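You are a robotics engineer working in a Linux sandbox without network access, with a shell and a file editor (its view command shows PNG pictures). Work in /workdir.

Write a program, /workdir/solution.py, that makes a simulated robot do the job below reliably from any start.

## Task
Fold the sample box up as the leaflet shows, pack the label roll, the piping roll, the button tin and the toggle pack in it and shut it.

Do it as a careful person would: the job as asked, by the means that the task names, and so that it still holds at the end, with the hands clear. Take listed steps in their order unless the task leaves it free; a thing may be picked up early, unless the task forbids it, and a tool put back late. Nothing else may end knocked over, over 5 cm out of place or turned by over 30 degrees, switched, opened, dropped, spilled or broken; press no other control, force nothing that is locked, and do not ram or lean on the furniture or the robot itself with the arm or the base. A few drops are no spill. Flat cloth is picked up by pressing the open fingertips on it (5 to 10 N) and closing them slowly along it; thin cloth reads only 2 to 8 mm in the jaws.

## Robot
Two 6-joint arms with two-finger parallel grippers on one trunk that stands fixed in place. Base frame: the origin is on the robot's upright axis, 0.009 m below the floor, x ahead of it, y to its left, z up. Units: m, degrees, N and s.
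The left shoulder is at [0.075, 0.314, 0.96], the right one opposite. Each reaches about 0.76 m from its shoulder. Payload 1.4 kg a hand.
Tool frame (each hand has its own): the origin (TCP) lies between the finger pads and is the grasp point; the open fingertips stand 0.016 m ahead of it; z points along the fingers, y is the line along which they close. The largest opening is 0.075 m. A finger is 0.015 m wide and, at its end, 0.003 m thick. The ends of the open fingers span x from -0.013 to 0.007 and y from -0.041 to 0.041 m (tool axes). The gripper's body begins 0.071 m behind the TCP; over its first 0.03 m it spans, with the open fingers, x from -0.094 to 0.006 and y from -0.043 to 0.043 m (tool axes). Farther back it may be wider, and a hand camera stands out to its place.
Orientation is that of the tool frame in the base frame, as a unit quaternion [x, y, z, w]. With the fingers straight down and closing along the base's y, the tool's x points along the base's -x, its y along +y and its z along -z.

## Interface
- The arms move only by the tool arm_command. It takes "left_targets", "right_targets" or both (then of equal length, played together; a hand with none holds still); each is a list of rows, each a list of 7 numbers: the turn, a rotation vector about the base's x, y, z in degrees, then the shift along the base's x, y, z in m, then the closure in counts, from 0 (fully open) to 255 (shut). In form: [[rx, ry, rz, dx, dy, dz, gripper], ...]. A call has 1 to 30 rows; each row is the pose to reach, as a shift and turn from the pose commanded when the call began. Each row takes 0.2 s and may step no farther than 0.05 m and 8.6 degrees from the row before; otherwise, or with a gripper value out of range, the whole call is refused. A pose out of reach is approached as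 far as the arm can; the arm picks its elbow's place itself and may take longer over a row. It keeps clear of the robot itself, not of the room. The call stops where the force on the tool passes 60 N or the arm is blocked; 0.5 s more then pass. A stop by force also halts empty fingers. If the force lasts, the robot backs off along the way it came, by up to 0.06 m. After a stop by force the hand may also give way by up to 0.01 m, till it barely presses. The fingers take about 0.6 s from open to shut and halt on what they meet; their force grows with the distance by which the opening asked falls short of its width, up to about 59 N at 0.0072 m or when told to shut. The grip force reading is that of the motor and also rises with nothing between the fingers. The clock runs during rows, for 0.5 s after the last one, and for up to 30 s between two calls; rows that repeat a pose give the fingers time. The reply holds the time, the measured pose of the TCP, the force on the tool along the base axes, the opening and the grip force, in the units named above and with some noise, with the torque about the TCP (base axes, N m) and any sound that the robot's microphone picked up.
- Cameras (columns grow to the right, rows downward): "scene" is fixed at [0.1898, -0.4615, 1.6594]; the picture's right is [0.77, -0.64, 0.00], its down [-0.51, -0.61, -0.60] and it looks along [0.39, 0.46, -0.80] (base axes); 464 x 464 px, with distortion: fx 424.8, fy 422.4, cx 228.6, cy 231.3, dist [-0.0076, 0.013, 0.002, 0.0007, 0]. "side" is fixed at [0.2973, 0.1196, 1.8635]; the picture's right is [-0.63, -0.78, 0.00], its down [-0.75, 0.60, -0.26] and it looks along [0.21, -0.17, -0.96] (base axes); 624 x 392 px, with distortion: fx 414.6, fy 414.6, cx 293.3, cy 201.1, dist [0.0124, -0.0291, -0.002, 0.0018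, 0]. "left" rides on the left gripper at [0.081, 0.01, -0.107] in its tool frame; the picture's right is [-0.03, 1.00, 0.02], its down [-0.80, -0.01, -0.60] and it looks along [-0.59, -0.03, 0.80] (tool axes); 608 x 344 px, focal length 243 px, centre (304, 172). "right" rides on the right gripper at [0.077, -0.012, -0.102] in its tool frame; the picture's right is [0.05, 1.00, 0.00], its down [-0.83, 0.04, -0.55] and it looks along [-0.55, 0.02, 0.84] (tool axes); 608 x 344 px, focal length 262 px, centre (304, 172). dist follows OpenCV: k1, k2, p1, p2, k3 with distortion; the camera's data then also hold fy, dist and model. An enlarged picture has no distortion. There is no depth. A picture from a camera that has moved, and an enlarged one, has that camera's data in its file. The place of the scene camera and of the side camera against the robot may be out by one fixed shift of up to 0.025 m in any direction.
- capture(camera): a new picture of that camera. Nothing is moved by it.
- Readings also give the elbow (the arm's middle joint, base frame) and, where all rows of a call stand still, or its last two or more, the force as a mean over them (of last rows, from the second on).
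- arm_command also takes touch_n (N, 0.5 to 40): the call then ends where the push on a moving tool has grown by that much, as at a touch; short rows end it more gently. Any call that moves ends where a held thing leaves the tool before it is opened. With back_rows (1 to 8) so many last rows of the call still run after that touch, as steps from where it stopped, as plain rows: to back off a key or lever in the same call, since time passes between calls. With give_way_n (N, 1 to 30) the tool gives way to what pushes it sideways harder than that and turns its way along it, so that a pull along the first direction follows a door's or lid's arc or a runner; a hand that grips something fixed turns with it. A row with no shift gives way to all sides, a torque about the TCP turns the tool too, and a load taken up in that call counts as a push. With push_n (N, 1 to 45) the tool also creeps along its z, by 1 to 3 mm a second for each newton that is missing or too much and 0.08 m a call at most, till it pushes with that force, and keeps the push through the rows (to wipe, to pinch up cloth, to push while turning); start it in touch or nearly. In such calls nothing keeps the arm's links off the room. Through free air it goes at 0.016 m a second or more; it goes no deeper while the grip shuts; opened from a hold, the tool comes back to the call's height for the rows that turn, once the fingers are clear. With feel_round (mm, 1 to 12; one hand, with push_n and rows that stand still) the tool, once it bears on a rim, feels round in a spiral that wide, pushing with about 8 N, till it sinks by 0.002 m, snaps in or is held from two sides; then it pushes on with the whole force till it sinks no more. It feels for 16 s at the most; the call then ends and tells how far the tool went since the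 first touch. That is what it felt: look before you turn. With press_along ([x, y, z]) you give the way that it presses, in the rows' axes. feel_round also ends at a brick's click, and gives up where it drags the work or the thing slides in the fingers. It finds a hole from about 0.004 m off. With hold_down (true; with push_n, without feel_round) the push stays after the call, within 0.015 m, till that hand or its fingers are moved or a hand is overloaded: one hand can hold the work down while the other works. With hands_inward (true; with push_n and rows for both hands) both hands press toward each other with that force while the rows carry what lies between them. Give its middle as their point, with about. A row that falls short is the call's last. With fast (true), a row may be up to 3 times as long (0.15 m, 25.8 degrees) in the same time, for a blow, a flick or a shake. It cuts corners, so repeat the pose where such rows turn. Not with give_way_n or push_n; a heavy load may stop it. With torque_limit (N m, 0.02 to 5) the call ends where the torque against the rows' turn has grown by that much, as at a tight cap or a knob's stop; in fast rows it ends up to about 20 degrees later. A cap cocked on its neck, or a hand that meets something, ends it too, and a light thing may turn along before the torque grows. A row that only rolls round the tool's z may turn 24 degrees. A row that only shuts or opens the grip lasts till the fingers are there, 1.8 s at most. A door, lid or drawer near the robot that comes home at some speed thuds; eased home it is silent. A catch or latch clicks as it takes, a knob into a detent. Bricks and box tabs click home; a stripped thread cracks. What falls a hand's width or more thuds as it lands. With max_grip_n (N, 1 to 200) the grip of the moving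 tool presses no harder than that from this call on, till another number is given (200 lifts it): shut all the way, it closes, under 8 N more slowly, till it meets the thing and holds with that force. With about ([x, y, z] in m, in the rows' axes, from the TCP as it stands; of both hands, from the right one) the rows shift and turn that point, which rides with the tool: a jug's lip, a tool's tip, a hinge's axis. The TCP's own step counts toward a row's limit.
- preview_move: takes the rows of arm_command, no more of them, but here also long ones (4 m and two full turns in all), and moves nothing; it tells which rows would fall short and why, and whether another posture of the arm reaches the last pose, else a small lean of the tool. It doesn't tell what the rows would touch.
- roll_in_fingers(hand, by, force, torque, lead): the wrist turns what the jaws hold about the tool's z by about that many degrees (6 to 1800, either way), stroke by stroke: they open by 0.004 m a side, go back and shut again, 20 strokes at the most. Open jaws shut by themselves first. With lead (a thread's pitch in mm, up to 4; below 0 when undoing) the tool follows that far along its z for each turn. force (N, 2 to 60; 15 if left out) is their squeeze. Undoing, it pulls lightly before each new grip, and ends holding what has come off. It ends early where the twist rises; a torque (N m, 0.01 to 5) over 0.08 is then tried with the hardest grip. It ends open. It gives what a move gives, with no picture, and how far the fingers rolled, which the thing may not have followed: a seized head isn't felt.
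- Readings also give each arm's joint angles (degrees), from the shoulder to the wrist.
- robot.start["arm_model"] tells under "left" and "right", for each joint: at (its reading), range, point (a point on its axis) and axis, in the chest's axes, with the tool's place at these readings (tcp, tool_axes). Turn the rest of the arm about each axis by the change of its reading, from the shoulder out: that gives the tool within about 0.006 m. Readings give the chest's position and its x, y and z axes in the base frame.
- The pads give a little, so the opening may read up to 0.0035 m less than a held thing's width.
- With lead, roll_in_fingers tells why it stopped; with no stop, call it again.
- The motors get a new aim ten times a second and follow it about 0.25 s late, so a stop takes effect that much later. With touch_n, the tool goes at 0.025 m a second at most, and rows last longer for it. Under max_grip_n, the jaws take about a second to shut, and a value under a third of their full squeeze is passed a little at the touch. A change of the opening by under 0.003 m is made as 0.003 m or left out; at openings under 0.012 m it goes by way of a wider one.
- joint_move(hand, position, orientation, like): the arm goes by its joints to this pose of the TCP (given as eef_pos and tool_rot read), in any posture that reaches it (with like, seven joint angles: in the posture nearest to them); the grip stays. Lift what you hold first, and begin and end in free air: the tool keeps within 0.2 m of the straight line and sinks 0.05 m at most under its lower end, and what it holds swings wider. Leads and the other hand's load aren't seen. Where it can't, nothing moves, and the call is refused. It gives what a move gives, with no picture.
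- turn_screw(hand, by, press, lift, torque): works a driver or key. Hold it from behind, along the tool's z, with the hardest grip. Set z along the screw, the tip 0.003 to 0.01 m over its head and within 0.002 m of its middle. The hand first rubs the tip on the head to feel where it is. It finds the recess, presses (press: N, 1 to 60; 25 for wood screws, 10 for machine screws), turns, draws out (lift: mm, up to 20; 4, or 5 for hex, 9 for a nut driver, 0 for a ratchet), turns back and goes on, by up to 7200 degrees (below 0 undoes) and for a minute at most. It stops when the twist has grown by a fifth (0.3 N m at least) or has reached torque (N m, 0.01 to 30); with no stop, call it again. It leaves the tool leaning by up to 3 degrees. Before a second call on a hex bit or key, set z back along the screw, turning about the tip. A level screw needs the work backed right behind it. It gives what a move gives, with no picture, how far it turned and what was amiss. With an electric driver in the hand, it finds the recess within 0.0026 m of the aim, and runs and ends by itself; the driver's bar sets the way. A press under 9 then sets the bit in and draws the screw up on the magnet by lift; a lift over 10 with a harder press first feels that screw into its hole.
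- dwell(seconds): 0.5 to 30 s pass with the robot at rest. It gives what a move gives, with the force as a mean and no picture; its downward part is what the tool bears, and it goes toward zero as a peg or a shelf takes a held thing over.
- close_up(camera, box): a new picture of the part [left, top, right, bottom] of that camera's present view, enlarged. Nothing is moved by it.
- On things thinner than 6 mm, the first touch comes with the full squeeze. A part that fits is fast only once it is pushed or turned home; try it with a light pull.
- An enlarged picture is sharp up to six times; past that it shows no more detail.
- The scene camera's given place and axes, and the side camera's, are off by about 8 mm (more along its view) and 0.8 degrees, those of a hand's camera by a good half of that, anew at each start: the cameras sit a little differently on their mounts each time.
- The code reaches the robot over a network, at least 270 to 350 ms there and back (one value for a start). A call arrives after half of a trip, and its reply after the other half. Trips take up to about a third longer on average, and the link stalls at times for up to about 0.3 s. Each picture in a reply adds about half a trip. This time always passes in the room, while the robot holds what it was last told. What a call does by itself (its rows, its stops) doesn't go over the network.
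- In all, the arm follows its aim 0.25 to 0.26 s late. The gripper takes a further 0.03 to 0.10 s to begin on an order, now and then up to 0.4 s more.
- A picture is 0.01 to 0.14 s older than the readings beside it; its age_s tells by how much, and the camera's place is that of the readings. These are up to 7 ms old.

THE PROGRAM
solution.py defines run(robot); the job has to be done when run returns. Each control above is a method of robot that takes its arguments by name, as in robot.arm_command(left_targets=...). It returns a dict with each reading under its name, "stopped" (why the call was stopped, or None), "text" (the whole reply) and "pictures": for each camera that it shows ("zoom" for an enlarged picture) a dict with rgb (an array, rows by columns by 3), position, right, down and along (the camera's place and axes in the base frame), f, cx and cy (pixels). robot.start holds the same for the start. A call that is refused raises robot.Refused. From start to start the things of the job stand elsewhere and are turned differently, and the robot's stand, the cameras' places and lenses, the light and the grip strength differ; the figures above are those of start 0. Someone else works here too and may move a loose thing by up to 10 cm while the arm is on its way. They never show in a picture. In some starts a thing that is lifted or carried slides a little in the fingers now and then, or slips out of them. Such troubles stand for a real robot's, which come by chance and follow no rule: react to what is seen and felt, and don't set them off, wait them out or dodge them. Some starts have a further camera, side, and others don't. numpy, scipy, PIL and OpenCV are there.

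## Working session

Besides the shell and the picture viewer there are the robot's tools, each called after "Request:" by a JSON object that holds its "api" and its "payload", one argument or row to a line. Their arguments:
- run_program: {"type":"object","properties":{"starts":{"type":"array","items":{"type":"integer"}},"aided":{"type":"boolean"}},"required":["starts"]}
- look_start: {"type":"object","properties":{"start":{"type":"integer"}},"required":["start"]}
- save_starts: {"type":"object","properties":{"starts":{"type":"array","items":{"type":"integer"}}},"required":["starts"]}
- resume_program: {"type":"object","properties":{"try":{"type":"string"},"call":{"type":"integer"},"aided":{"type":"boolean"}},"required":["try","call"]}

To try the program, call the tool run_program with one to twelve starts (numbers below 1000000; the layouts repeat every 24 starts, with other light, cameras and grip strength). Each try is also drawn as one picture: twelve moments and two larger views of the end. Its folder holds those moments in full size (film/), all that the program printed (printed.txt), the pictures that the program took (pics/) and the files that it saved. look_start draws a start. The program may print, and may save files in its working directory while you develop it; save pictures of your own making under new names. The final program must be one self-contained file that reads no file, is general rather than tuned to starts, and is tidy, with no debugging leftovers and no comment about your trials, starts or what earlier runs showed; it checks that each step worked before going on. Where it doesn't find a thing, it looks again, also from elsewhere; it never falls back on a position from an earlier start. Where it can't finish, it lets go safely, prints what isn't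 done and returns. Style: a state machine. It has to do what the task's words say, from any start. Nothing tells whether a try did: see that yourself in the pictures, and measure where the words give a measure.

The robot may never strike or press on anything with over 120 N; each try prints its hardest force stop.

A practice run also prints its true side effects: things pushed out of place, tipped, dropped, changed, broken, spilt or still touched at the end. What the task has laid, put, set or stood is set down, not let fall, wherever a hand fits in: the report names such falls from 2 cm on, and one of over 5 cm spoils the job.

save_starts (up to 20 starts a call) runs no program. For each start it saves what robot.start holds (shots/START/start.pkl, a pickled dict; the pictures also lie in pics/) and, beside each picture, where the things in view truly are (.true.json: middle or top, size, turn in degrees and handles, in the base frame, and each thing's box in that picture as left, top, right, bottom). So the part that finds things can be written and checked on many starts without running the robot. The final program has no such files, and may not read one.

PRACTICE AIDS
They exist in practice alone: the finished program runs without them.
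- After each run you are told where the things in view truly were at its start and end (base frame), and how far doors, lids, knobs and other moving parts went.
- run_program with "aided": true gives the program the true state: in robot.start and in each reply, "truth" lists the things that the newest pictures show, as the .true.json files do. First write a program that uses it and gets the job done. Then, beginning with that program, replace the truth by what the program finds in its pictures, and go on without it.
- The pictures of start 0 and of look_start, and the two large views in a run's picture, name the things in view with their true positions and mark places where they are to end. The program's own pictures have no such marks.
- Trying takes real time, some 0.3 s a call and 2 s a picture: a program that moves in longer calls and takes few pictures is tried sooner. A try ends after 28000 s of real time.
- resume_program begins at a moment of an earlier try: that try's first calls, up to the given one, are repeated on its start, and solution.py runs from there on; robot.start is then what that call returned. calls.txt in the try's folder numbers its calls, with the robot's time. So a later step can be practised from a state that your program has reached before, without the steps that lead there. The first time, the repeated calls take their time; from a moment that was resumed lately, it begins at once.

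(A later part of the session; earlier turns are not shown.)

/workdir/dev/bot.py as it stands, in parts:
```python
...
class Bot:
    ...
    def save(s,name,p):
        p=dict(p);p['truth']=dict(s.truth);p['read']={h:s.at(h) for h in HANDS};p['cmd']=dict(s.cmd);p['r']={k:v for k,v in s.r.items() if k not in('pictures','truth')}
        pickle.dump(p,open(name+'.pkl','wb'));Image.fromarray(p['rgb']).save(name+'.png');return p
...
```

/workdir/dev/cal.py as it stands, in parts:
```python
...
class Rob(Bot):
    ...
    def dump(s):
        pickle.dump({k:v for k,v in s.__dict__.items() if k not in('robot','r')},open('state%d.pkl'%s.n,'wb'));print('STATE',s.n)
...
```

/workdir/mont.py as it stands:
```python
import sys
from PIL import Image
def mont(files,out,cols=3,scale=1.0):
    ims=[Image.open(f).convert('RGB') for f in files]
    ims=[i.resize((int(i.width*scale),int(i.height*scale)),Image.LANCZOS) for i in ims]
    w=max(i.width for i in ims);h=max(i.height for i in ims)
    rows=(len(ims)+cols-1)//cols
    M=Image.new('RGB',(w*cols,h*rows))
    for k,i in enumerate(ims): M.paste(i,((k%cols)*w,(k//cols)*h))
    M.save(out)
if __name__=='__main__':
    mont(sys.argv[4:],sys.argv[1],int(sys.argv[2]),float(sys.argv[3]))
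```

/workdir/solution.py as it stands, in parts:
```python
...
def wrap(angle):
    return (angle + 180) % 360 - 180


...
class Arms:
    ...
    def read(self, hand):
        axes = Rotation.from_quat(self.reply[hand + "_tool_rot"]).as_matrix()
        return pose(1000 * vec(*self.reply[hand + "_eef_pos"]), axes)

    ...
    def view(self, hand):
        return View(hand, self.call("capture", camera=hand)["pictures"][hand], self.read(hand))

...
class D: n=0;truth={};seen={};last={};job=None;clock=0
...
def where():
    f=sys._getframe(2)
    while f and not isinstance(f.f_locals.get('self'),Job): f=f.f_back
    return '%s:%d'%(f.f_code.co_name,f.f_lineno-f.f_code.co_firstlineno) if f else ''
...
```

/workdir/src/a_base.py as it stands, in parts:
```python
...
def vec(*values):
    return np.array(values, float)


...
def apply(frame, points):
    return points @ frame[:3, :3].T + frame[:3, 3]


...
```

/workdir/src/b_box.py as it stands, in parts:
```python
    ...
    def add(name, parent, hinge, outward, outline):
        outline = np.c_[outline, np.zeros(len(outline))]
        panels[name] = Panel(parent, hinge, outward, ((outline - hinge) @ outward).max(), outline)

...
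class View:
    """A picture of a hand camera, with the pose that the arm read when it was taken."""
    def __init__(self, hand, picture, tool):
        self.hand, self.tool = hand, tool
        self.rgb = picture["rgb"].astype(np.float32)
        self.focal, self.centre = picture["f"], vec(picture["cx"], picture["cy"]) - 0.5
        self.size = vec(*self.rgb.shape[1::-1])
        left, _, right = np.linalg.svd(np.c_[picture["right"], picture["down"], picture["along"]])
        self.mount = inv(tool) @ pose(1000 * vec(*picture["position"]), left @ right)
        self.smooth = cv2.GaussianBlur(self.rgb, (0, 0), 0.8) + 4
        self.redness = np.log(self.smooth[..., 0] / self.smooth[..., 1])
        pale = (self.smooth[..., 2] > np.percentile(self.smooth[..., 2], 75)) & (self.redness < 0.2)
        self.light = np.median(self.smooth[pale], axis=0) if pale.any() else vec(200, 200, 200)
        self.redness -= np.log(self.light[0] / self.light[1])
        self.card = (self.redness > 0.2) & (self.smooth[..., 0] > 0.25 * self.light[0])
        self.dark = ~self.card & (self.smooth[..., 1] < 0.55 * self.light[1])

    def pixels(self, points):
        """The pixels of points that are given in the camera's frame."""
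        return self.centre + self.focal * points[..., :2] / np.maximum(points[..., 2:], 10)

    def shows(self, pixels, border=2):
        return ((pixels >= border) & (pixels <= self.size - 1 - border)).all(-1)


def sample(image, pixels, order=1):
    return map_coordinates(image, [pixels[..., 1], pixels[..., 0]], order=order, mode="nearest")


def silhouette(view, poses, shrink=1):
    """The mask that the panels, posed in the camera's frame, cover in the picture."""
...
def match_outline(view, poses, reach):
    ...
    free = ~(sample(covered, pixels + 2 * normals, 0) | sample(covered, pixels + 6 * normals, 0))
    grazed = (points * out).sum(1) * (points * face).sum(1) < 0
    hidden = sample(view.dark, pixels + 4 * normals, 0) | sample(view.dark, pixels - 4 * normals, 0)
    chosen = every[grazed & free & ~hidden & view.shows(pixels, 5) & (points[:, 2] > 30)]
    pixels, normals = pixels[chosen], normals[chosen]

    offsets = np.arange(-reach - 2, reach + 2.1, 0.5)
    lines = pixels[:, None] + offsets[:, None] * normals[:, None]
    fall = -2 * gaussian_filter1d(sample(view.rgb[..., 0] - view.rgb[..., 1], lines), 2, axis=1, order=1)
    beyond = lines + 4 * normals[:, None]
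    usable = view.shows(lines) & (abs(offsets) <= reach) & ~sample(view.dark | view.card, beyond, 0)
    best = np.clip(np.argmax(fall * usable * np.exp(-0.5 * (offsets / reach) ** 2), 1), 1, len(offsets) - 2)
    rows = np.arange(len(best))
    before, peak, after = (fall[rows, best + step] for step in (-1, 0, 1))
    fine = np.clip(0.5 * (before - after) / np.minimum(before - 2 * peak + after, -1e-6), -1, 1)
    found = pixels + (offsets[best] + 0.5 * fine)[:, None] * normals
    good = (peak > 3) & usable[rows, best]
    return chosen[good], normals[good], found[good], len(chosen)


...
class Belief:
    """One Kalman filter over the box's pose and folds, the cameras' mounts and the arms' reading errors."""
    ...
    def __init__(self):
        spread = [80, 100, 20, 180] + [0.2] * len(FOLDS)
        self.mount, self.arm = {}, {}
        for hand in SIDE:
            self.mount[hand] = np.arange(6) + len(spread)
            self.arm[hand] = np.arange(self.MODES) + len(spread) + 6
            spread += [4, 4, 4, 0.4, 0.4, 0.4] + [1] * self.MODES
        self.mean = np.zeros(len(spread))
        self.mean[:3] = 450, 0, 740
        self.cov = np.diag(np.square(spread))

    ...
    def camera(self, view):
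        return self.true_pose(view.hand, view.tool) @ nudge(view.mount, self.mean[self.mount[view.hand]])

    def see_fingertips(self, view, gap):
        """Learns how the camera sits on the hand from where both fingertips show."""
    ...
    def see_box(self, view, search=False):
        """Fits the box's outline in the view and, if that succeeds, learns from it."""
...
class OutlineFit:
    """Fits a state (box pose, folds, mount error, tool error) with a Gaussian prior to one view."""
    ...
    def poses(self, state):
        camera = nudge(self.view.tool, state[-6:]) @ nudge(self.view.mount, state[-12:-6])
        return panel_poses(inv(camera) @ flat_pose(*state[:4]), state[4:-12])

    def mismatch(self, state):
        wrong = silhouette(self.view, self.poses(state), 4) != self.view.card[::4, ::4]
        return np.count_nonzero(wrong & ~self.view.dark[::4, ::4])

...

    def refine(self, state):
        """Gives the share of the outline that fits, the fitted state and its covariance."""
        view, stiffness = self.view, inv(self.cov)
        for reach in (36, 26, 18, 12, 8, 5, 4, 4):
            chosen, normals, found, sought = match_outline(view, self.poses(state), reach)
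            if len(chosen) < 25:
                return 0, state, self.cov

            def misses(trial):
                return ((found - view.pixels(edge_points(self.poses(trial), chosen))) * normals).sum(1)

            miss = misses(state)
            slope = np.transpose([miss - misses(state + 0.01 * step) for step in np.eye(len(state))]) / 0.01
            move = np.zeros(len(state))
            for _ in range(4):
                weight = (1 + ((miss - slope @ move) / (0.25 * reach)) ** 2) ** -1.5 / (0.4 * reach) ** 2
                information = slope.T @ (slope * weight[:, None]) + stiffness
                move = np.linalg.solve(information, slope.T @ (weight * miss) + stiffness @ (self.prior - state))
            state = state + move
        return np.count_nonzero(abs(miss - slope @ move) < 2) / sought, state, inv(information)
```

```bash
cd /workdir; ls runs | tail -12 | tr '\n' ' '; cat runs/053*/log.txt | grep -v survey; grep -h -E "MISS|False|stopped|reach|leant" runs/05[3-9]*/log.txt runs/06[0-4]*/log.txt | cut -c1-60 | awk '{print $1,$2,$3,$4}' | tr '\n' ';'
```

```text
053_start0 053_start1 053_start10 053_start11 053_start2 053_start3 053_start4 053_start5 053_start6 053_start7 053_start8 053_start9 4 TIPS True [ 3.6  4.7  1.4 -0.2  0.1  0.1]
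4 MISS l  q0.11 moved [0 0 0] err [ -12 -105  -10   63]
4 MISS l search q0.00 moved [0 0 0] err [ -12 -105  -10   63]
6 MISS l  q0.23 moved [0 0 0] err [ -12 -105  -10   63]
6 MISS l search q0.20 moved [0 0 0] err [ -12 -105  -10   63]
8 MISS l  q0.00 moved [0 0 0] err [ -12 -105  -10   63]
8 MISS l search q0.00 moved [0 0 0] err [ -12 -105  -10   63]
10 MISS l  q0.00 moved [0 0 0] err [ -12 -105  -10   63]
10 MISS l search q0.00 moved [0 0 0] err [ -12 -105  -10   63]
12 MISS l  q0.20 moved [0 0 0] err [ -12 -105  -10   63]
12 MISS l search q0.00 moved [0 0 0] err [ -12 -105  -10   63]
14 MISS l  q0.11 moved [0 0 0] err [ -12 -105  -10   63]
14 MISS l search q0.00 moved [0 0 0] err [ -12 -105  -10   63]
16 TIPS True [-4.3 -2.4 -0.3  0.1 -0.1 -0. ]
16 MISS r  q0.00 moved [0 0 0] err [ -12 -105  -10   63]
16 MISS r search q0.00 moved [0 0 0] err [ -12 -105  -10   63]
18 MISS r  q0.11 moved [0 0 0] err [ -12 -105  -10   63]
18 MISS r search q0.14 moved [0 0 0] err [ -12 -105  -10   63]
20 MISS r  q0.00 moved [0 0 0] err [ -12 -105  -10   63]
20 MISS r search q0.00 moved [0 0 0] err [ -12 -105  -10   63]
22 MISS r  q0.00 moved [0 0 0] err [ -12 -105  -10   63]
22 MISS r search q0.00 moved [0 0 0] err [ -12 -105  -10   63]
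24 MISS r  q0.00 moved [0 0 0] err [ -12 -105  -10   63]
24 MISS r search q0.00 moved [0 0 0] err [ -12 -105  -10   63]
26 MISS r  q0.00 moved [0 0 0] err [ -12 -105  -10   63]
26 MISS r search q0.00 moved [0 0 0] err [ -12 -105  -10   63]
4 TIPS False [0. 0. 0. 0. 0. 0.]
4 MISS l  q0.08 moved [0 0 0] err [ -49  -20   -4 -130]
4 SEE l search q1.00 moved [380 -45  -9] err [ 1 13  3  4]
6 TIPS True [-3.9 -1.2  1.9 -0.1 -0.1  0.2]
6 SEE l  q0.99 moved [ 6 -1 -2] err [ 0  3 -1  1]
8 SEE l  q0.95 moved [ 0 -3  2] err [-5  3  2  0]
10 SEE l  q1.00 moved [0 1 0] err [-7  3  4  0]
12 SEE l  q1.00 moved [0 0 0] err [-8  3  4  0]
14 SEE l  q0.95 moved [-1  0  0] err [-8  3  5  0]
16 TIPS True [-1.9  2.8  1.5  0.2 -0.  -0.4]
16 SEE r  q1.00 moved [0 3 6] err [-9  0  2  0]
18 SEE r  q1.00 moved [ 2  5 -1] err [-7  1 -1  0]
20 SEE r  q1.00 moved [ 1  1 -1] err [-7  2 -2  0]
22 SEE r  q1.00 moved [ 1 -2 -1] err [-9  0 -2  0]
24 SEE r  q1.00 moved [1 0 0] err [-9 -1 -2  0]
26 SEE r  q1.00 moved [1 1 0] err [-9 -1 -2  0]
4 TIPS True [-3.1 -6.7  9.5  0.2  0.1 -0. ]
4 MISS l  q0.16 moved [0 0 0] err [ 53 -45   8  85]
4 SEE l search q1.00 moved [  64 -226    9] err [-6 -7  0 -1]
6 SEE l  q0.99 moved [ 2 -4  0] err [-6 -4 -2  0]
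8 SEE l  q0.99 moved [ 2 -3  0] err [-3 -4 -5  0]
10 SEE l  q0.99 moved [ 1 -1 -1] err [-5 -3 -4  0]
12 SEE l  q0.99 moved [0 0 0] err [-5 -3 -3  0]
14 SEE l  q0.99 moved [ 0  1 -1] err [-5 -4 -2  0]
16 TIPS False [0. 0. 0. 0. 0. 0.]
16 SEE r  q1.00 moved [9 0 3] err [-5 -1 -2  0]
18 TIPS True [-0.9 -5.1 -4.6  0.1 -0.1 -0.2]
18 SEE r  q0.99 moved [-2 -4  0] err [-5 -1 -1  0]
20 SEE r  q1.00 moved [-2 -3 -2] err [-5  1 -2  0]
22 SEE r  q0.99 moved [-1  0 -1] err [-6  0 -2  0]
24 SEE r  q1.00 moved [ 0  0 -1] err [-6 -1 -1  0]
26 SEE r  q1.00 moved [0 1 0] err [-7 -1 -1  0]
4 TIPS True [ 1.  -2.2 -1.   0.   0.   0.1]
4 MISS l  q0.10 moved [0 0 0] err [-109 -123   -2 -146]
4 MISS l search q0.00 moved [0 0 0] err [-109 -123   -2 -146]
6 MISS l  q0.21 moved [0 0 0] err [-109 -123   -2 -146]
6 MISS l search q0.15 moved [0 0 0] err [-109 -123   -2 -146]
8 MISS l  q0.19 moved [0 0 0] err [-109 -123   -2 -146]
8 SEE l search q0.99 moved [217  67  -5] err [ 12 -20   7  -2]
10 SEE l  q1.00 moved [-7  2  0] err [ 4 -7  4  0]
12 SEE l  q0.99 moved [ 1 -1  1] err [  6 -13   1  -1]
14 SEE l  q0.98 moved [-1  0  2] err [  5 -12   0  -1]
16 TIPS True [ 1.4  1.9  1.1 -0.   0.  -0.1]
16 SEE r  q1.00 moved [-10   9   0] err [  4 -10  -1  -1]
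18 SEE r  q1.00 moved [ 2 -1  2] err [  3 -13  -2  -1]
20 SEE r  q0.99 moved [ 1  1 -3] err [  3 -11  -4  -1]
22 SEE r  q1.00 moved [ 1 -1  0] err [  2 -13  -4  -1]
24 SEE r  q0.99 moved [ 1  0 -1] err [  2 -14  -3  -1]
26 SEE r  q1.00 moved [ 0 -1  0] err [  2 -14  -3  -1]
4 TIPS True [-0.5 -3.4  3.9  0.1  0.  -0. ]
4 MISS l  q0.00 moved [0 0 0] err [55 72 -1 75]
4 SEE l search q1.00 moved [ -71 -170   -3] err [-11   0  -2   0]
6 SEE l  q0.99 moved [ 6 -4  0] err [-9  6  2  2]
8 SEE l  q0.98 moved [-1  1  1] err [-13   6   2   1]
10 SEE l  q1.00 moved [1 0 0] err [-14   7   3   1]
12 SEE l  q1.00 moved [ 0 -1  0] err [-15   7   4   1]
14 SEE l  q1.00 moved [1 0 0] err [-16   8   4   1]
16 TIPS True [ 3.1 -1.2 -6.1  0.1 -0.  -0.2]
16 SEE r  q1.00 moved [-5 -9  5] err [-12   9   2   1]
18 SEE r  q1.00 moved [-3 -5  0] err [-11   8  -1   1]
20 SEE r  q1.00 moved [-3 -3 -2] err [-9 10 -4  1]
22 SEE r  q0.99 moved [-1  1 -2] err [-11   9  -3   1]
24 SEE r  q1.00 moved [0 0 0] err [-11   9  -3   1]
26 SEE r  q0.98 moved [0 0 0] err [-12   9  -2   1]
4 TIPS True [ 0.6 -0.5 -2.7  0.1 -0.  -0. ]
4 MISS l  q0.10 moved [0 0 0] err [  33    1    5 -137]
4 MISS l search q0.16 moved [0 0 0] err [  33    1    5 -137]
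6 MISS l  q0.17 moved [0 0 0] err [  33    1    5 -137]
6 MISS l search q0.00 moved [0 0 0] err [  33    1    5 -137]
8 MISS l  q0.10 moved [0 0 0] err [  33    1    5 -137]
8 MISS l search q0.00 moved [0 0 0] err [  33    1    5 -137]
10 MISS l  q0.00 moved [0 0 0] err [  33    1    5 -136]
10 MISS l search q0.00 moved [0 0 0] err [  33    1    5 -136]
12 MISS l  q0.09 moved [0 0 0] err [  33    1    5 -137]
12 MISS l search q0.00 moved [0 0 0] err [  33    1    5 -137]
14 MISS l  q0.16 moved [0 0 0] err [  33    1    5 -137]
14 MISS l search q0.00 moved [0 0 0] err [  33    1    5 -137]
16 TIPS True [-10.   -3.7  10.1   0.1  -0.1   0.1]
16 MISS r  q0.13 moved [0 0 0] err [  33    1    5 -137]
16 SEE r search q0.99 moved [158 312   7] err [-13   4  -4   3]
18 SEE r  q1.00 moved [ 6 -4  2] err [-6 -1 -4  0]
20 SEE r  q1.00 moved [ 0  0 -2] err [-6  0 -4  0]
22 SEE r  q1.00 moved [ 0 -2 -2] err [-9  0 -4 -1]
24 SEE r  q1.00 moved [ 1  0 -1] err [-10  -1  -2  -1]
26 SEE r  q1.00 moved [0 0 0] err [-10  -1  -1  -1]
4 TIPS True [ 6.9 -4.  -4.8  0.2  0.1 -0.1]
4 MISS l  q0.10 moved [0 0 0] err [  1 -50   8 105]
4 SEE l search q1.00 moved [ 121 -301   10] err [-9 -3 -2 -1]
6 SEE l  q0.99 moved [ 3 -3  0] err [-6  0 -5  0]
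8 SEE l  q1.00 moved [ 2 -2 -1] err [-3  0 -8  0]
10 SEE l  q0.99 moved [ 1  2 -1] err [-6  0 -7  0]
12 SEE l  q1.00 moved [0 0 0] err [-7  0 -6  0]
14 SEE l  q0.99 moved [0 1 0] err [-7  0 -5  0]
16 TIPS True [-0.9 -3.2  3.   0.3  0.  -0.2]
16 SEE r  q1.00 moved [10  3 -8] err [-8  2 -2  0]
18 SEE r  q1.00 moved [-4 -3  0] err [-10   0  -1   0]
20 SEE r  q0.99 moved [1 0 0] err [-10  -1  -2   0]
22 SEE r  q0.98 moved [-1 -1  0] err [-11  -3  -1   0]
24 SEE r  q1.00 moved [ 0 -1 -1] err [-11  -3  -1   0]
26 SEE r  q0.99 moved [-1  1  0] err [-12  -4   0   0]
4 TIPS False [0. 0. 0. 0. 0. 0.]
4 MISS l  q0.27 moved [0 0 0] err [ 35  14   0 107]
4 MISS l search q0.11 moved [0 0 0] err [ 35  14   0 107]
6 TIPS False [0. 0. 0. 0. 0. 0.]
6 MISS l  q0.20 moved [0 0 0] err [ 35  14   0 107]
6 MISS l search q0.35 moved [0 0 0] err [ 35  14   0 107]
8 TIPS False [0. 0. 0. 0. 0. 0.]
8 MISS l  q0.00 moved [0 0 0] err [ 35  14   0 107]
8 MISS l search q0.29 moved [0 0 0] err [ 35  14   0 107]
10 TIPS False [0. 0. 0. 0. 0. 0.]
10 MISS l  q0.00 moved [0 0 0] err [ 35  14   0 107]
10 MISS l search q0.00 moved [0 0 0] err [ 35  14   0 107]
12 TIPS True [ 6.2  2.9  3.1  0.   0.2 -0.2]
12 MISS l  q0.00 moved [0 0 0] err [ 35  14   0 107]
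12 MISS l search q0.00 moved [0 0 0] err [ 35  14   0 107]
14 MISS l  q0.17 moved [0 0 0] err [ 35  14   0 107]
14 MISS l search q0.00 moved [0 0 0] err [ 35  14   0 107]
16 TIPS True [14.9 -3.2 -7.7 -0.1  0.2  0.2]
16 MISS r  q0.00 moved [0 0 0] err [ 35  14   0 107]
16 MISS r search q0.00 moved [0 0 0] err [ 35  14   0 107]
18 MISS r  q0.24 moved [0 0 0] err [ 35  14   0 107]
18 MISS r search q0.24 moved [0 0 0] err [ 35  14   0 107]
20 MISS r  q0.21 moved [0 0 0] err [ 35  14   0 107]
20 MISS r search q0.43 moved [0 0 0] err [ 35  14   0 107]
22 MISS r  q0.28 moved [0 0 0] err [ 35  14   0 107]
22 MISS r search q0.00 moved [0 0 0] err [ 35  14   0 107]
24 MISS r  q0.30 moved [0 0 0] err [ 35  14   0 107]
24 MISS r search q0.00 moved [0 0 0] err [ 35  14   0 107]
26 MISS r  q0.21 moved [0 0 0] err [ 35  14   0 107]
26 MISS r search q0.00 moved [0 0 0] err [ 35  14   0 107]
4 TIPS True [ 4.2  0.6 -3.4  0.1  0.  -0.1]
4 MISS l  q0.00 moved [0 0 0] err [-30  82  -6  54]
4 MISS l search q0.00 moved [0 0 0] err [-30  82  -6  54]
6 MISS l  q0.23 moved [0 0 0] err [-30  82  -6  54]
6 MISS l search q0.25 moved [0 0 0] err [-30  82  -6  54]
8 MISS l  q0.00 moved [0 0 0] err [-30  82  -6  54]
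8 MISS l search q0.00 moved [0 0 0] err [-30  82  -6  54]
10 MISS l  q0.00 moved [0 0 0] err [-30  82  -6  54]
10 MISS l search q0.00 moved [0 0 0] err [-30  82  -6  54]
12 MISS l  q0.00 moved [0 0 0] err [-30  82  -6  54]
12 MISS l search q0.00 moved [0 0 0] err [-30  82  -6  54]
14 MISS l  q0.00 moved [0 0 0] err [-30  82  -6  54]
14 MISS l search q0.00 moved [0 0 0] err [-30  82  -6  54]
16 TIPS True [-7.2  5.7  4.3  0.1 -0.1 -0.5]
16 MISS r  q0.00 moved [0 0 0] err [-30  82  -6  54]
16 MISS r search q0.00 moved [0 0 0] err [-30  82  -6  54]
18 MISS r  q0.00 moved [0 0 0] err [-30  82  -6  54]
18 MISS r search q0.33 moved [0 0 0] err [-30  82  -6  54]
20 MISS r  q0.15 moved [0 0 0] err [-30  82  -6  54]
20 SEE r search q0.96 moved [ 22 -12  -5] err [-11  -8  -6  -1]
22 SEE r  q1.00 moved [1 0 0] err [-11  -3  -8   0]
24 SEE r  q1.00 moved [0 0 0] err [-10  -3  -9   0]
26 SEE r  q0.98 moved [-1  0  0] err [-11  -2  -9   0]
4 TIPS True [ 2.7 -1.4  1.2  0.   0.1  0. ]
4 MISS l  q0.14 moved [0 0 0] err [  12 -131    5 -104]
4 SEE l search q1.00 moved [196  19   4] err [ 4 -5  3 -1]
6 SEE l  q0.99 moved [0 3 0] err [ 5 -4  0  0]
8 SEE l  q0.99 moved [0 1 0] err [ 5 -4 -2  0]
10 SEE l  q0.99 moved [-1  1 -1] err [ 3 -3 -1  0]
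12 SEE l  q0.99 moved [0 0 1] err [ 3 -3 -1  0]
14 SEE l  q0.99 moved [ 0 -2  0] err [ 3 -3 -1  0]
16 TIPS True [ 6.1 -3.5  2.2  0.   0.2  0.1]
16 SEE r  q1.00 moved [-1 -4 -4] err [5 2 1 1]
18 SEE r  q0.93 moved [2 2 1] err [5 1 0 0]
20 SEE r  q1.00 moved [ 2  2 -1] err [ 5  3 -1  0]
22 SEE r  q0.89 moved [ 0 -1  0] err [5 3 0 0]
24 MISS r  q0.00 moved [0 0 0] err [5 3 0 0]
24 MISS r search q0.00 moved [0 0 0] err [5 3 0 0]
26 SEE r  q0.95 moved [ 1 -1  0] err [ 5  2 -1  0]
4 TIPS True [ 2.2 -4.  -3.1 -0.   0.   0.3]
4 MISS l  q0.44 moved [0 0 0] err [ -6 117   2 123]
4 MISS l search q0.00 moved [0 0 0] err [ -6 117   2 123]
6 MISS l  q0.28 moved [0 0 0] err [ -6 117   2 122]
6 MISS l search q0.23 moved [0 0 0] err [ -6 117   2 122]
8 MISS l  q0.00 moved [0 0 0] err [ -6 117   2 123]
8 MISS l search q0.11 moved [0 0 0] err [ -6 117   2 123]
10 MISS l  q0.00 moved [0 0 0] err [ -6 117   2 123]
10 MISS l search q0.00 moved [0 0 0] err [ -6 117   2 123]
12 MISS l  q0.00 moved [0 0 0] err [ -6 117   2 123]
12 MISS l search q0.00 moved [0 0 0] err [ -6 117   2 123]
14 MISS l  q0.25 moved [0 0 0] err [ -6 117   2 123]
14 MISS l search q0.00 moved [0 0 0] err [ -6 117   2 123]
16 TIPS True [-1.4 -1.9  0.8  0.2 -0.  -0.2]
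16 MISS r  q0.00 moved [0 0 0] err [ -6 117   2 123]
16 SEE r search q1.00 moved [265   1  -1] err [ 7 -6  3 -2]
18 SEE r  q0.99 moved [ 2 -2 -2] err [ 9 -6  3 -2]
20 SEE r  q0.99 moved [0 0 1] err [ 8 -6  2 -1]
22 SEE r  q0.99 moved [-2 -1 -1] err [ 5 -8  3 -1]
24 SEE r  q0.99 moved [ 0 -1  0] err [ 4 -8  4 -1]
26 SEE r  q1.00 moved [0 1 0] err [ 4 -7  4 -1]
4 TIPS True [-1.9 -2.2  2.7 -0.  -0.   0.1]
4 MISS l  q0.13 moved [0 0 0] err [ 40 -56 -10  53]
4 MISS l search q0.00 moved [0 0 0] err [ 40 -56 -10  53]
6 MISS l  q0.18 moved [0 0 0] err [ 40 -56 -10  53]
6 MISS l search q0.00 moved [0 0 0] err [ 40 -56 -10  53]
8 MISS l  q0.68 moved [0 0 0] err [ 40 -56 -10  53]
8 MISS l search q0.00 moved [0 0 0] err [ 40 -56 -10  53]
10 MISS l  q0.21 moved [0 0 0] err [ 40 -56 -10  53]
10 MISS l search q0.00 moved [0 0 0] err [ 40 -56 -10  53]
12 MISS l  q0.00 moved [0 0 0] err [ 40 -56 -10  53]
12 MISS l search q0.00 moved [0 0 0] err [ 40 -56 -10  53]
14 SEE l  q0.99 moved [-161 -295   -3] err [ 9 -3 -7 -1]
16 TIPS True [-2.8 -7.4 -1.9  0.2 -0.1 -0. ]
16 SEE r  q1.00 moved [15  2 -4] err [-2 -4 -5 -2]
18 SEE r  q0.99 moved [ 1 -4 -1] err [ 0 -4 -8 -2]
20 SEE r  q0.99 moved [2 0 0] err [ 0 -5 -8 -2]
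22 SEE r  q1.00 moved [-1  0  0] err [ 0 -5 -8 -2]
24 SEE r  q1.00 moved [-1  0 -1] err [-2 -6 -5 -2]
26 SEE r  q0.99 moved [-1  0  0] err [-2 -7 -5 -2]
4 MISS l q0.11;4 MISS l search;6 MISS l q0.23;6 MISS l search;8 MISS l q0.00;8 MISS l search;10 MISS l q0.00;10 MISS l search;12 MISS l q0.20;12 MISS l search;14 MISS l q0.11;14 MISS l search;16 MISS r q0.00;16 MISS r search;18 MISS r q0.11;18 MISS r search;20 MISS r q0.00;20 MISS r search;22 MISS r q0.00;22 MISS r search;24 MISS r q0.00;24 MISS r search;26 MISS r q0.00;26 MISS r search;4 TIPS False [0.;4 MISS l q0.08;4 MISS l q0.16;16 TIPS False [0.;4 MISS l q0.10;4 MISS l search;6 MISS l q0.21;6 MISS l search;8 MISS l q0.19;4 MISS l q0.00;4 MISS l q0.10;4 MISS l search;6 MISS l q0.17;6 MISS l search;8 MISS l q0.10;8 MISS l search;10 MISS l q0.00;10 MISS l search;12 MISS l q0.09;12 MISS l search;14 MISS l q0.16;14 MISS l search;16 MISS r q0.13;4 MISS l q0.10;4 TIPS False [0.;4 MISS l q0.27;4 MISS l search;6 TIPS False [0.;6 MISS l q0.20;6 MISS l search;8 TIPS False [0.;8 MISS l q0.00;8 MISS l search;10 TIPS False [0.;10 MISS l q0.00;10 MISS l search;12 MISS l q0.00;12 MISS l search;14 MISS l q0.17;14 MISS l search;16 MISS r q0.00;16 MISS r search;18 MISS r q0.24;18 MISS r search;20 MISS r q0.21;20 MISS r search;22 MISS r q0.28;22 MISS r search;24 MISS r q0.30;24 MISS r search;26 MISS r q0.21;26 MISS r search;4 MISS l q0.00;4 MISS l search;6 MISS l q0.23;6 MISS l search;8 MISS l q0.00;8 MISS l search;10 MISS l q0.00;10 MISS l search;12 MISS l q0.00;12 MISS l search;14 MISS l q0.00;14 MISS l search;16 MISS r q0.00;16 MISS r search;18 MISS r q0.00;18 MISS r search;20 MISS r q0.15;4 MISS l q0.14;24 MISS r q0.00;24 MISS r search;4 MISS l q0.44;4 MISS l search;6 MISS l q0.28;6 MISS l search;8 MISS l q0.00;8 MISS l search;10 MISS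 l q0.00;10 MISS l search;12 MISS l q0.00;12 MISS l search;14 MISS l q0.25;14 MISS l search;16 MISS r q0.00;4 MISS l q0.13;4 MISS l search;6 MISS l q0.18;6 MISS l search;8 MISS l q0.68;8 MISS l search;10 MISS l q0.21;10 MISS l search;12 MISS l q0.00;12 MISS l search;grep: runs/06[0-4]*/log.txt: No such file or directory
```

```bash
cd /workdir
python3 - <<'E'
t=open('src/b_box.py').read()
a=t.index('    def mismatch(');b=t.index('    def refine(')
t=t[:a]+'''    def overlap(self, state):
        model, card = silhouette(self.view, self.poses(state), 4), self.view.card[::4, ::4]
        return np.count_nonzero(model & card) / (1 + np.count_nonzero(model & ~self.view.dark[::4, ::4] | card))

    def likely_starts(self):
        """A few states whose silhouettes cover the card well, found by random search."""
        random = np.random.default_rng(0)
        spread = np.sqrt(np.diag(self.cov)) * (np.arange(len(self.prior)) < Belief.BOX)

        def best(states, count):
            return sorted(states, key=self.overlap)[-count:]

        def around(state, scale, count):
            return [state, *(state + scale * random.normal(size=(count, len(state))))]

        starts = best(around(self.prior, spread, 600), 24)
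        for scale, kept in ((30, 24), (20, 20), (15, 16), (12, 12), (8, 8), (5, 6), (3, 5)):
            scale = np.minimum(spread / 2, np.where(np.arange(len(spread)) == 3, scale / 2, scale))
            starts = best([best(around(start, scale, 25), 1)[0] for start in starts], kept)
        return starts

'''+t[b:]
t=t.replace("spread += [4, 4, 4, 0.4,","spread += [7, 5, 7, 0.4,").replace("[80, 100, 20, 180]","[80, 100, 12, 180]")
open('src/b_box.py','w').write(t)
E
./build; cat > dev/off.py <<'E'
import sys,glob;sys.path[:0]=['/workdir']
from solution import *
D.log=open('/dev/null','w')
def load(f):
    d=pickle.load(open(f,'rb'));v=View(d['hand'],d['p'],d['tool']);v.d=d;v.f=f;return v
def replay(run,upto=999):
    b=Belief();V=[load(f) for f in sorted(glob.glob('/workdir/runs/%s/[0-9]*.pkl'%run))[:upto]];seen=set()
    for v in V:
        if v.hand not in seen and v.d['gap'][v.hand]>70 and b.see_fingertips(v,v.d['gap'][v.hand]): seen.add(v.hand)
        v.ok=b.see_box(v) or b.see_box(v,True)
    return b,V
E
cat > /tmp/t.py <<'E'
import sys;sys.path[:0]=['/workdir/dev']
from off import *
for st in range(int(sys.argv[1]),12,2):
    o=[]
    for f in sorted(glob.glob('/workdir/runs/053_start%d/*.pkl'%st)):
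        v=load(f);b=Belief();ok=b.see_box(v,True);e=abs(wrap(b.mean[:4]-v.d['box'])).max();o.append(('+' if e<35 else 'WRONG') if ok else '.')
    print(st,''.join(o),end=' | ')
E
export OMP_NUM_THREADS=1; python3 /tmp/t.py 0 & python3 /tmp/t.py 1; wait; python3 mont.py v/m.png 2 1 runs/053_start5/004.png runs/053_start1/004.png
```

```text
1 ++++..+..+++ | 3 +....+++++++ | 5 ............ | 7 +++++++++..+ | 9 ............ | 11 ..++++++.+.+ | 0 .....WRONG...... | 2 ++++++++++++ | 4 ++++++++.+++ | 6 ............ | 8 ......++.... | 10 ++++++++++.+ | 
```

View /workdir/v/m.png

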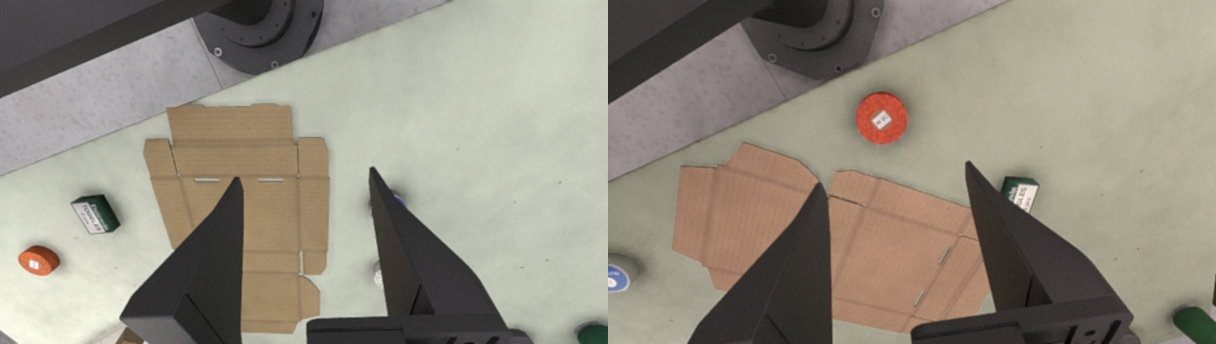

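```bash
cd /workdir && cat > /tmp/t.py <<'E'
import sys;sys.path[:0]=['/workdir/dev']
from off import *
for st in(5,0,9):
    v=load('/workdir/runs/053_start%d/004.pkl'%st);b=Belief();pr=np.r_[b.mean[:18],np.zeros(12)];f=OutlineFit(v,pr,np.diag(np.r_[np.diag(b.cov)[:18],[25]*3,[.2]*3,[100]*3,[9]*3]))
    t=pr.copy();t[:4]=v.d['box'];D.q=0;q,s,_=f.refine(t);print(st,t[:4],'%.2f %.2f q%.2f'%(f.overlap(t),f.overlap(s),q),v.card.mean().round(2),[(s[:4].round(),round(f.overlap(s),2)) for s in f.likely_starts()[-2:]])
E
python3 /tmp/t.py
```

```text
5 [ 415.   -13.8  740.  -106.7] 0.00 0.00 q1.00 0.0 [(array([ 533., -280.,  727., -199.]), np.float64(0.08)), (array([ 548., -309.,  725., -200.]), np.float64(0.09))]
0 [462.  105.  750.  -63.2] 0.00 0.00 q1.00 0.0 [(array([493., 105., 708., 192.]), np.float64(0.0)), (array([440., 185., 744., 139.]), np.float64(0.0))]
9 [410.2  56.2 750.  -53. ] 0.20 0.20 q1.00 0.04 [(array([358.,   9., 634.,  57.]), np.float64(0.26)), (array([227.,  84., 641.,  64.]), np.float64(0.28))]
```

```bash
cd /workdir && cat > /tmp/t.py <<'E'
import sys;sys.path[:0]=['/workdir/dev']
from off import *
np.set_printoptions(precision=2)
for st in range(12):
  o=[]
  for n in(4,16):
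    v=load('/workdir/runs/053_start%d/%03d.pkl'%(st,n));b=Belief();pr=np.r_[b.mean[:18],np.zeros(12)];f=OutlineFit(v,pr,np.diag(np.r_[np.diag(b.cov)[:18],[25]*3,[.2]*3,[100]*3,[9]*3]))
    t=pr.copy();t[:4]=v.d['box'];D.q=0;q,s,_=f.refine(t);m=cv2.erode((silhouette(v,f.poses(s))&(v.rgb[...,0]>95)).astype('u1'),np.ones((7,7)))>0
    c=np.log(np.median(v.smooth[m],0)/v.light);o.append('%s %s'%(v.light.astype(int),vec(c[0]-c[1],c[0]-c[2],c[1])))
  print(st,*o)
E
python3 /tmp/t.py
```

```text
0 [254 257 248] [ 0.11  0.35 -0.51] [218 225 206] [ 0.12  0.37 -0.6 ]
1 [183 179 158] [ 0.22  0.3  -0.27] [167 167 159] [ 0.22  0.36 -0.24]
2 [223 235 211] [ 0.23  0.39 -0.59] [242 233 196] [ 0.22  0.37 -0.54]
3 [211 200 192] [ 0.2   0.35 -0.51] [224 216 186] [ 0.21  0.4  -0.52]
4 [191 188 165] [ 0.22  0.34 -0.35] [202 215 180] [ 0.21  0.36 -0.43]
5 [203 208 192] [ 0.18  0.36 -0.42] [212 229 220] [ 0.2   0.39 -0.52]
6 [199 197 166] [ 0.17  0.29 -0.52] [233 252 217] [ 0.16  0.29 -0.45]
7 [152 156 141] [ 0.25  0.46 -0.3 ] [193 192 183] [ 0.25  0.46 -0.57]
8 [209 223 237] [ 0.14  0.34 -0.24] [159 167 165] [ 0.2   0.42 -0.19]
9 [204 199 185] [ 0.19  0.38 -0.58] [204 200 180] [ 0.19  0.44 -0.6 ]
10 [222 218 193] [ 0.2   0.48 -0.33] [235 252 220] [ 0.25  0.45 -0.6 ]
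11 [156 173 151] [ 0.19  0.3  -0.34] [188 206 178] [ 0.24  0.36 -0.42]
```

```bash
cd /workdir && python3 - <<'E'
t=open('src/b_box.py').read()
a=t.index('        self.smooth = cv2');b=t.index('\n    def pixels(')
t=t[:a]+'''        smooth = cv2.GaussianBlur(self.rgb, (0, 0), 0.8) + 4
        white = np.median(smooth[smooth[..., 1] >= np.percentile(smooth[..., 1], 80)], axis=0)
        self.colour = smooth / white
        self.warmth = (self.rgb / white) @ vec(1, -0.5, -0.5)
        self.card = (np.log(self.colour) @ vec(2, -1, -1) > 0.28) & (self.colour[..., 0] > 0.25)
        self.dark = ~self.card & (self.colour[..., 1] < 0.5)
'''+t[b:]
t=t.replace("sample(view.rgb[..., 0] - view.rgb[..., 1], lines)","sample(view.warmth, lines)").replace("(peak > 3)","(peak > 0.012)")
t=t.replace("/ sought, state,","/ max(sought, 50), state,")
open('src/b_box.py','w').write(t)
E
./build; cat > /tmp/t.py <<'E'
import sys;sys.path[:0]=['/workdir/dev']
from off import *
for st in range(int(sys.argv[1]),12,2):
    o=[]
    for f in sorted(glob.glob('/workdir/runs/053_start%d/*.pkl'%st)):
        v=load(f);b=Belief();ok=b.see_box(v,True);e=abs(wrap(b.mean[:4]-v.d['box'])).max();o.append(('+' if e<35 else 'W%.2f'%D.q) if ok else '.')
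    b,V=replay('053_start%d'%st);pickle.dump((b,V),open('/tmp/s%d.pkl'%st,'wb'))
    print(st,''.join(o),sum(v.ok for v in V),end=' | ')
E
export OMP_NUM_THREADS=1; python3 /tmp/t.py 0 & python3 /tmp/t.py 1; wait
cat > /tmp/u.py <<'E'
import sys;sys.path[:0]=['/workdir/dev']
from off import *
import warnings;warnings.simplefilter('ignore')
ims=[]
for st in range(12):
    b,V=pickle.load(open('/tmp/s%d.pkl'%st,'rb'));x,y=np.meshgrid(np.arange(850,60,-3.),np.arange(650,-650,-3.),indexing='ij');P=np.stack([x,y,0*x+b.table+5],-1);S=0;W=1e-9
    for v in V:
        c=apply(inv(b.camera(v)),P);u=v.pixels(c).astype('f4');l=cv2.connectedComponents(v.dark.astype('u1'))[1];g=cv2.dilate(np.isin(l,l[-3][l[-3]>0]).astype('u1'),np.ones((9,9)))
        w=(v.shows(u)&(c[...,2]>20)&(sample(g,u,0)==0))*(300/norm(c,axis=-1))**8;S=S+cv2.remap(v.colour.astype('f4'),u[...,0],u[...,1],1)*w[...,None];W=W+w[...,None]
    im=np.clip(S/W*220,0,255).astype('u1')
    for xx in(300,400,500,600):
        for yy in(-400,-200,0,200,400): cv2.circle(im,((650-yy)//3,(850-xx)//3),1,(255,0,255),-1)
    cv2.putText(im,str(st),(4,255),0,.6,(255,255,0),2);ims.append(im)
Image.fromarray(np.vstack([np.hstack(ims[i:i+3]) for i in(0,3,6,9)])).save('/workdir/v/m.png')
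E
python3 /tmp/u.py
```

```text
0 ++++++++++++ 12 | 2 +++.++++++++ 12 | 4 ++++++++++++ 12 | 6 ++++++++++++ 12 | 8 +++.+W1.00++++++ 11 | 10 ++++++++++.+ 12 | 1 ++++++++++++ 12 | 3 ++++++++++++ 12 | 5 ++++++++++++ 12 | 7 +++++++++..+ 11 | 9 ++++++++++++ 12 | 11 ++++++++++.+ 12 | 
```

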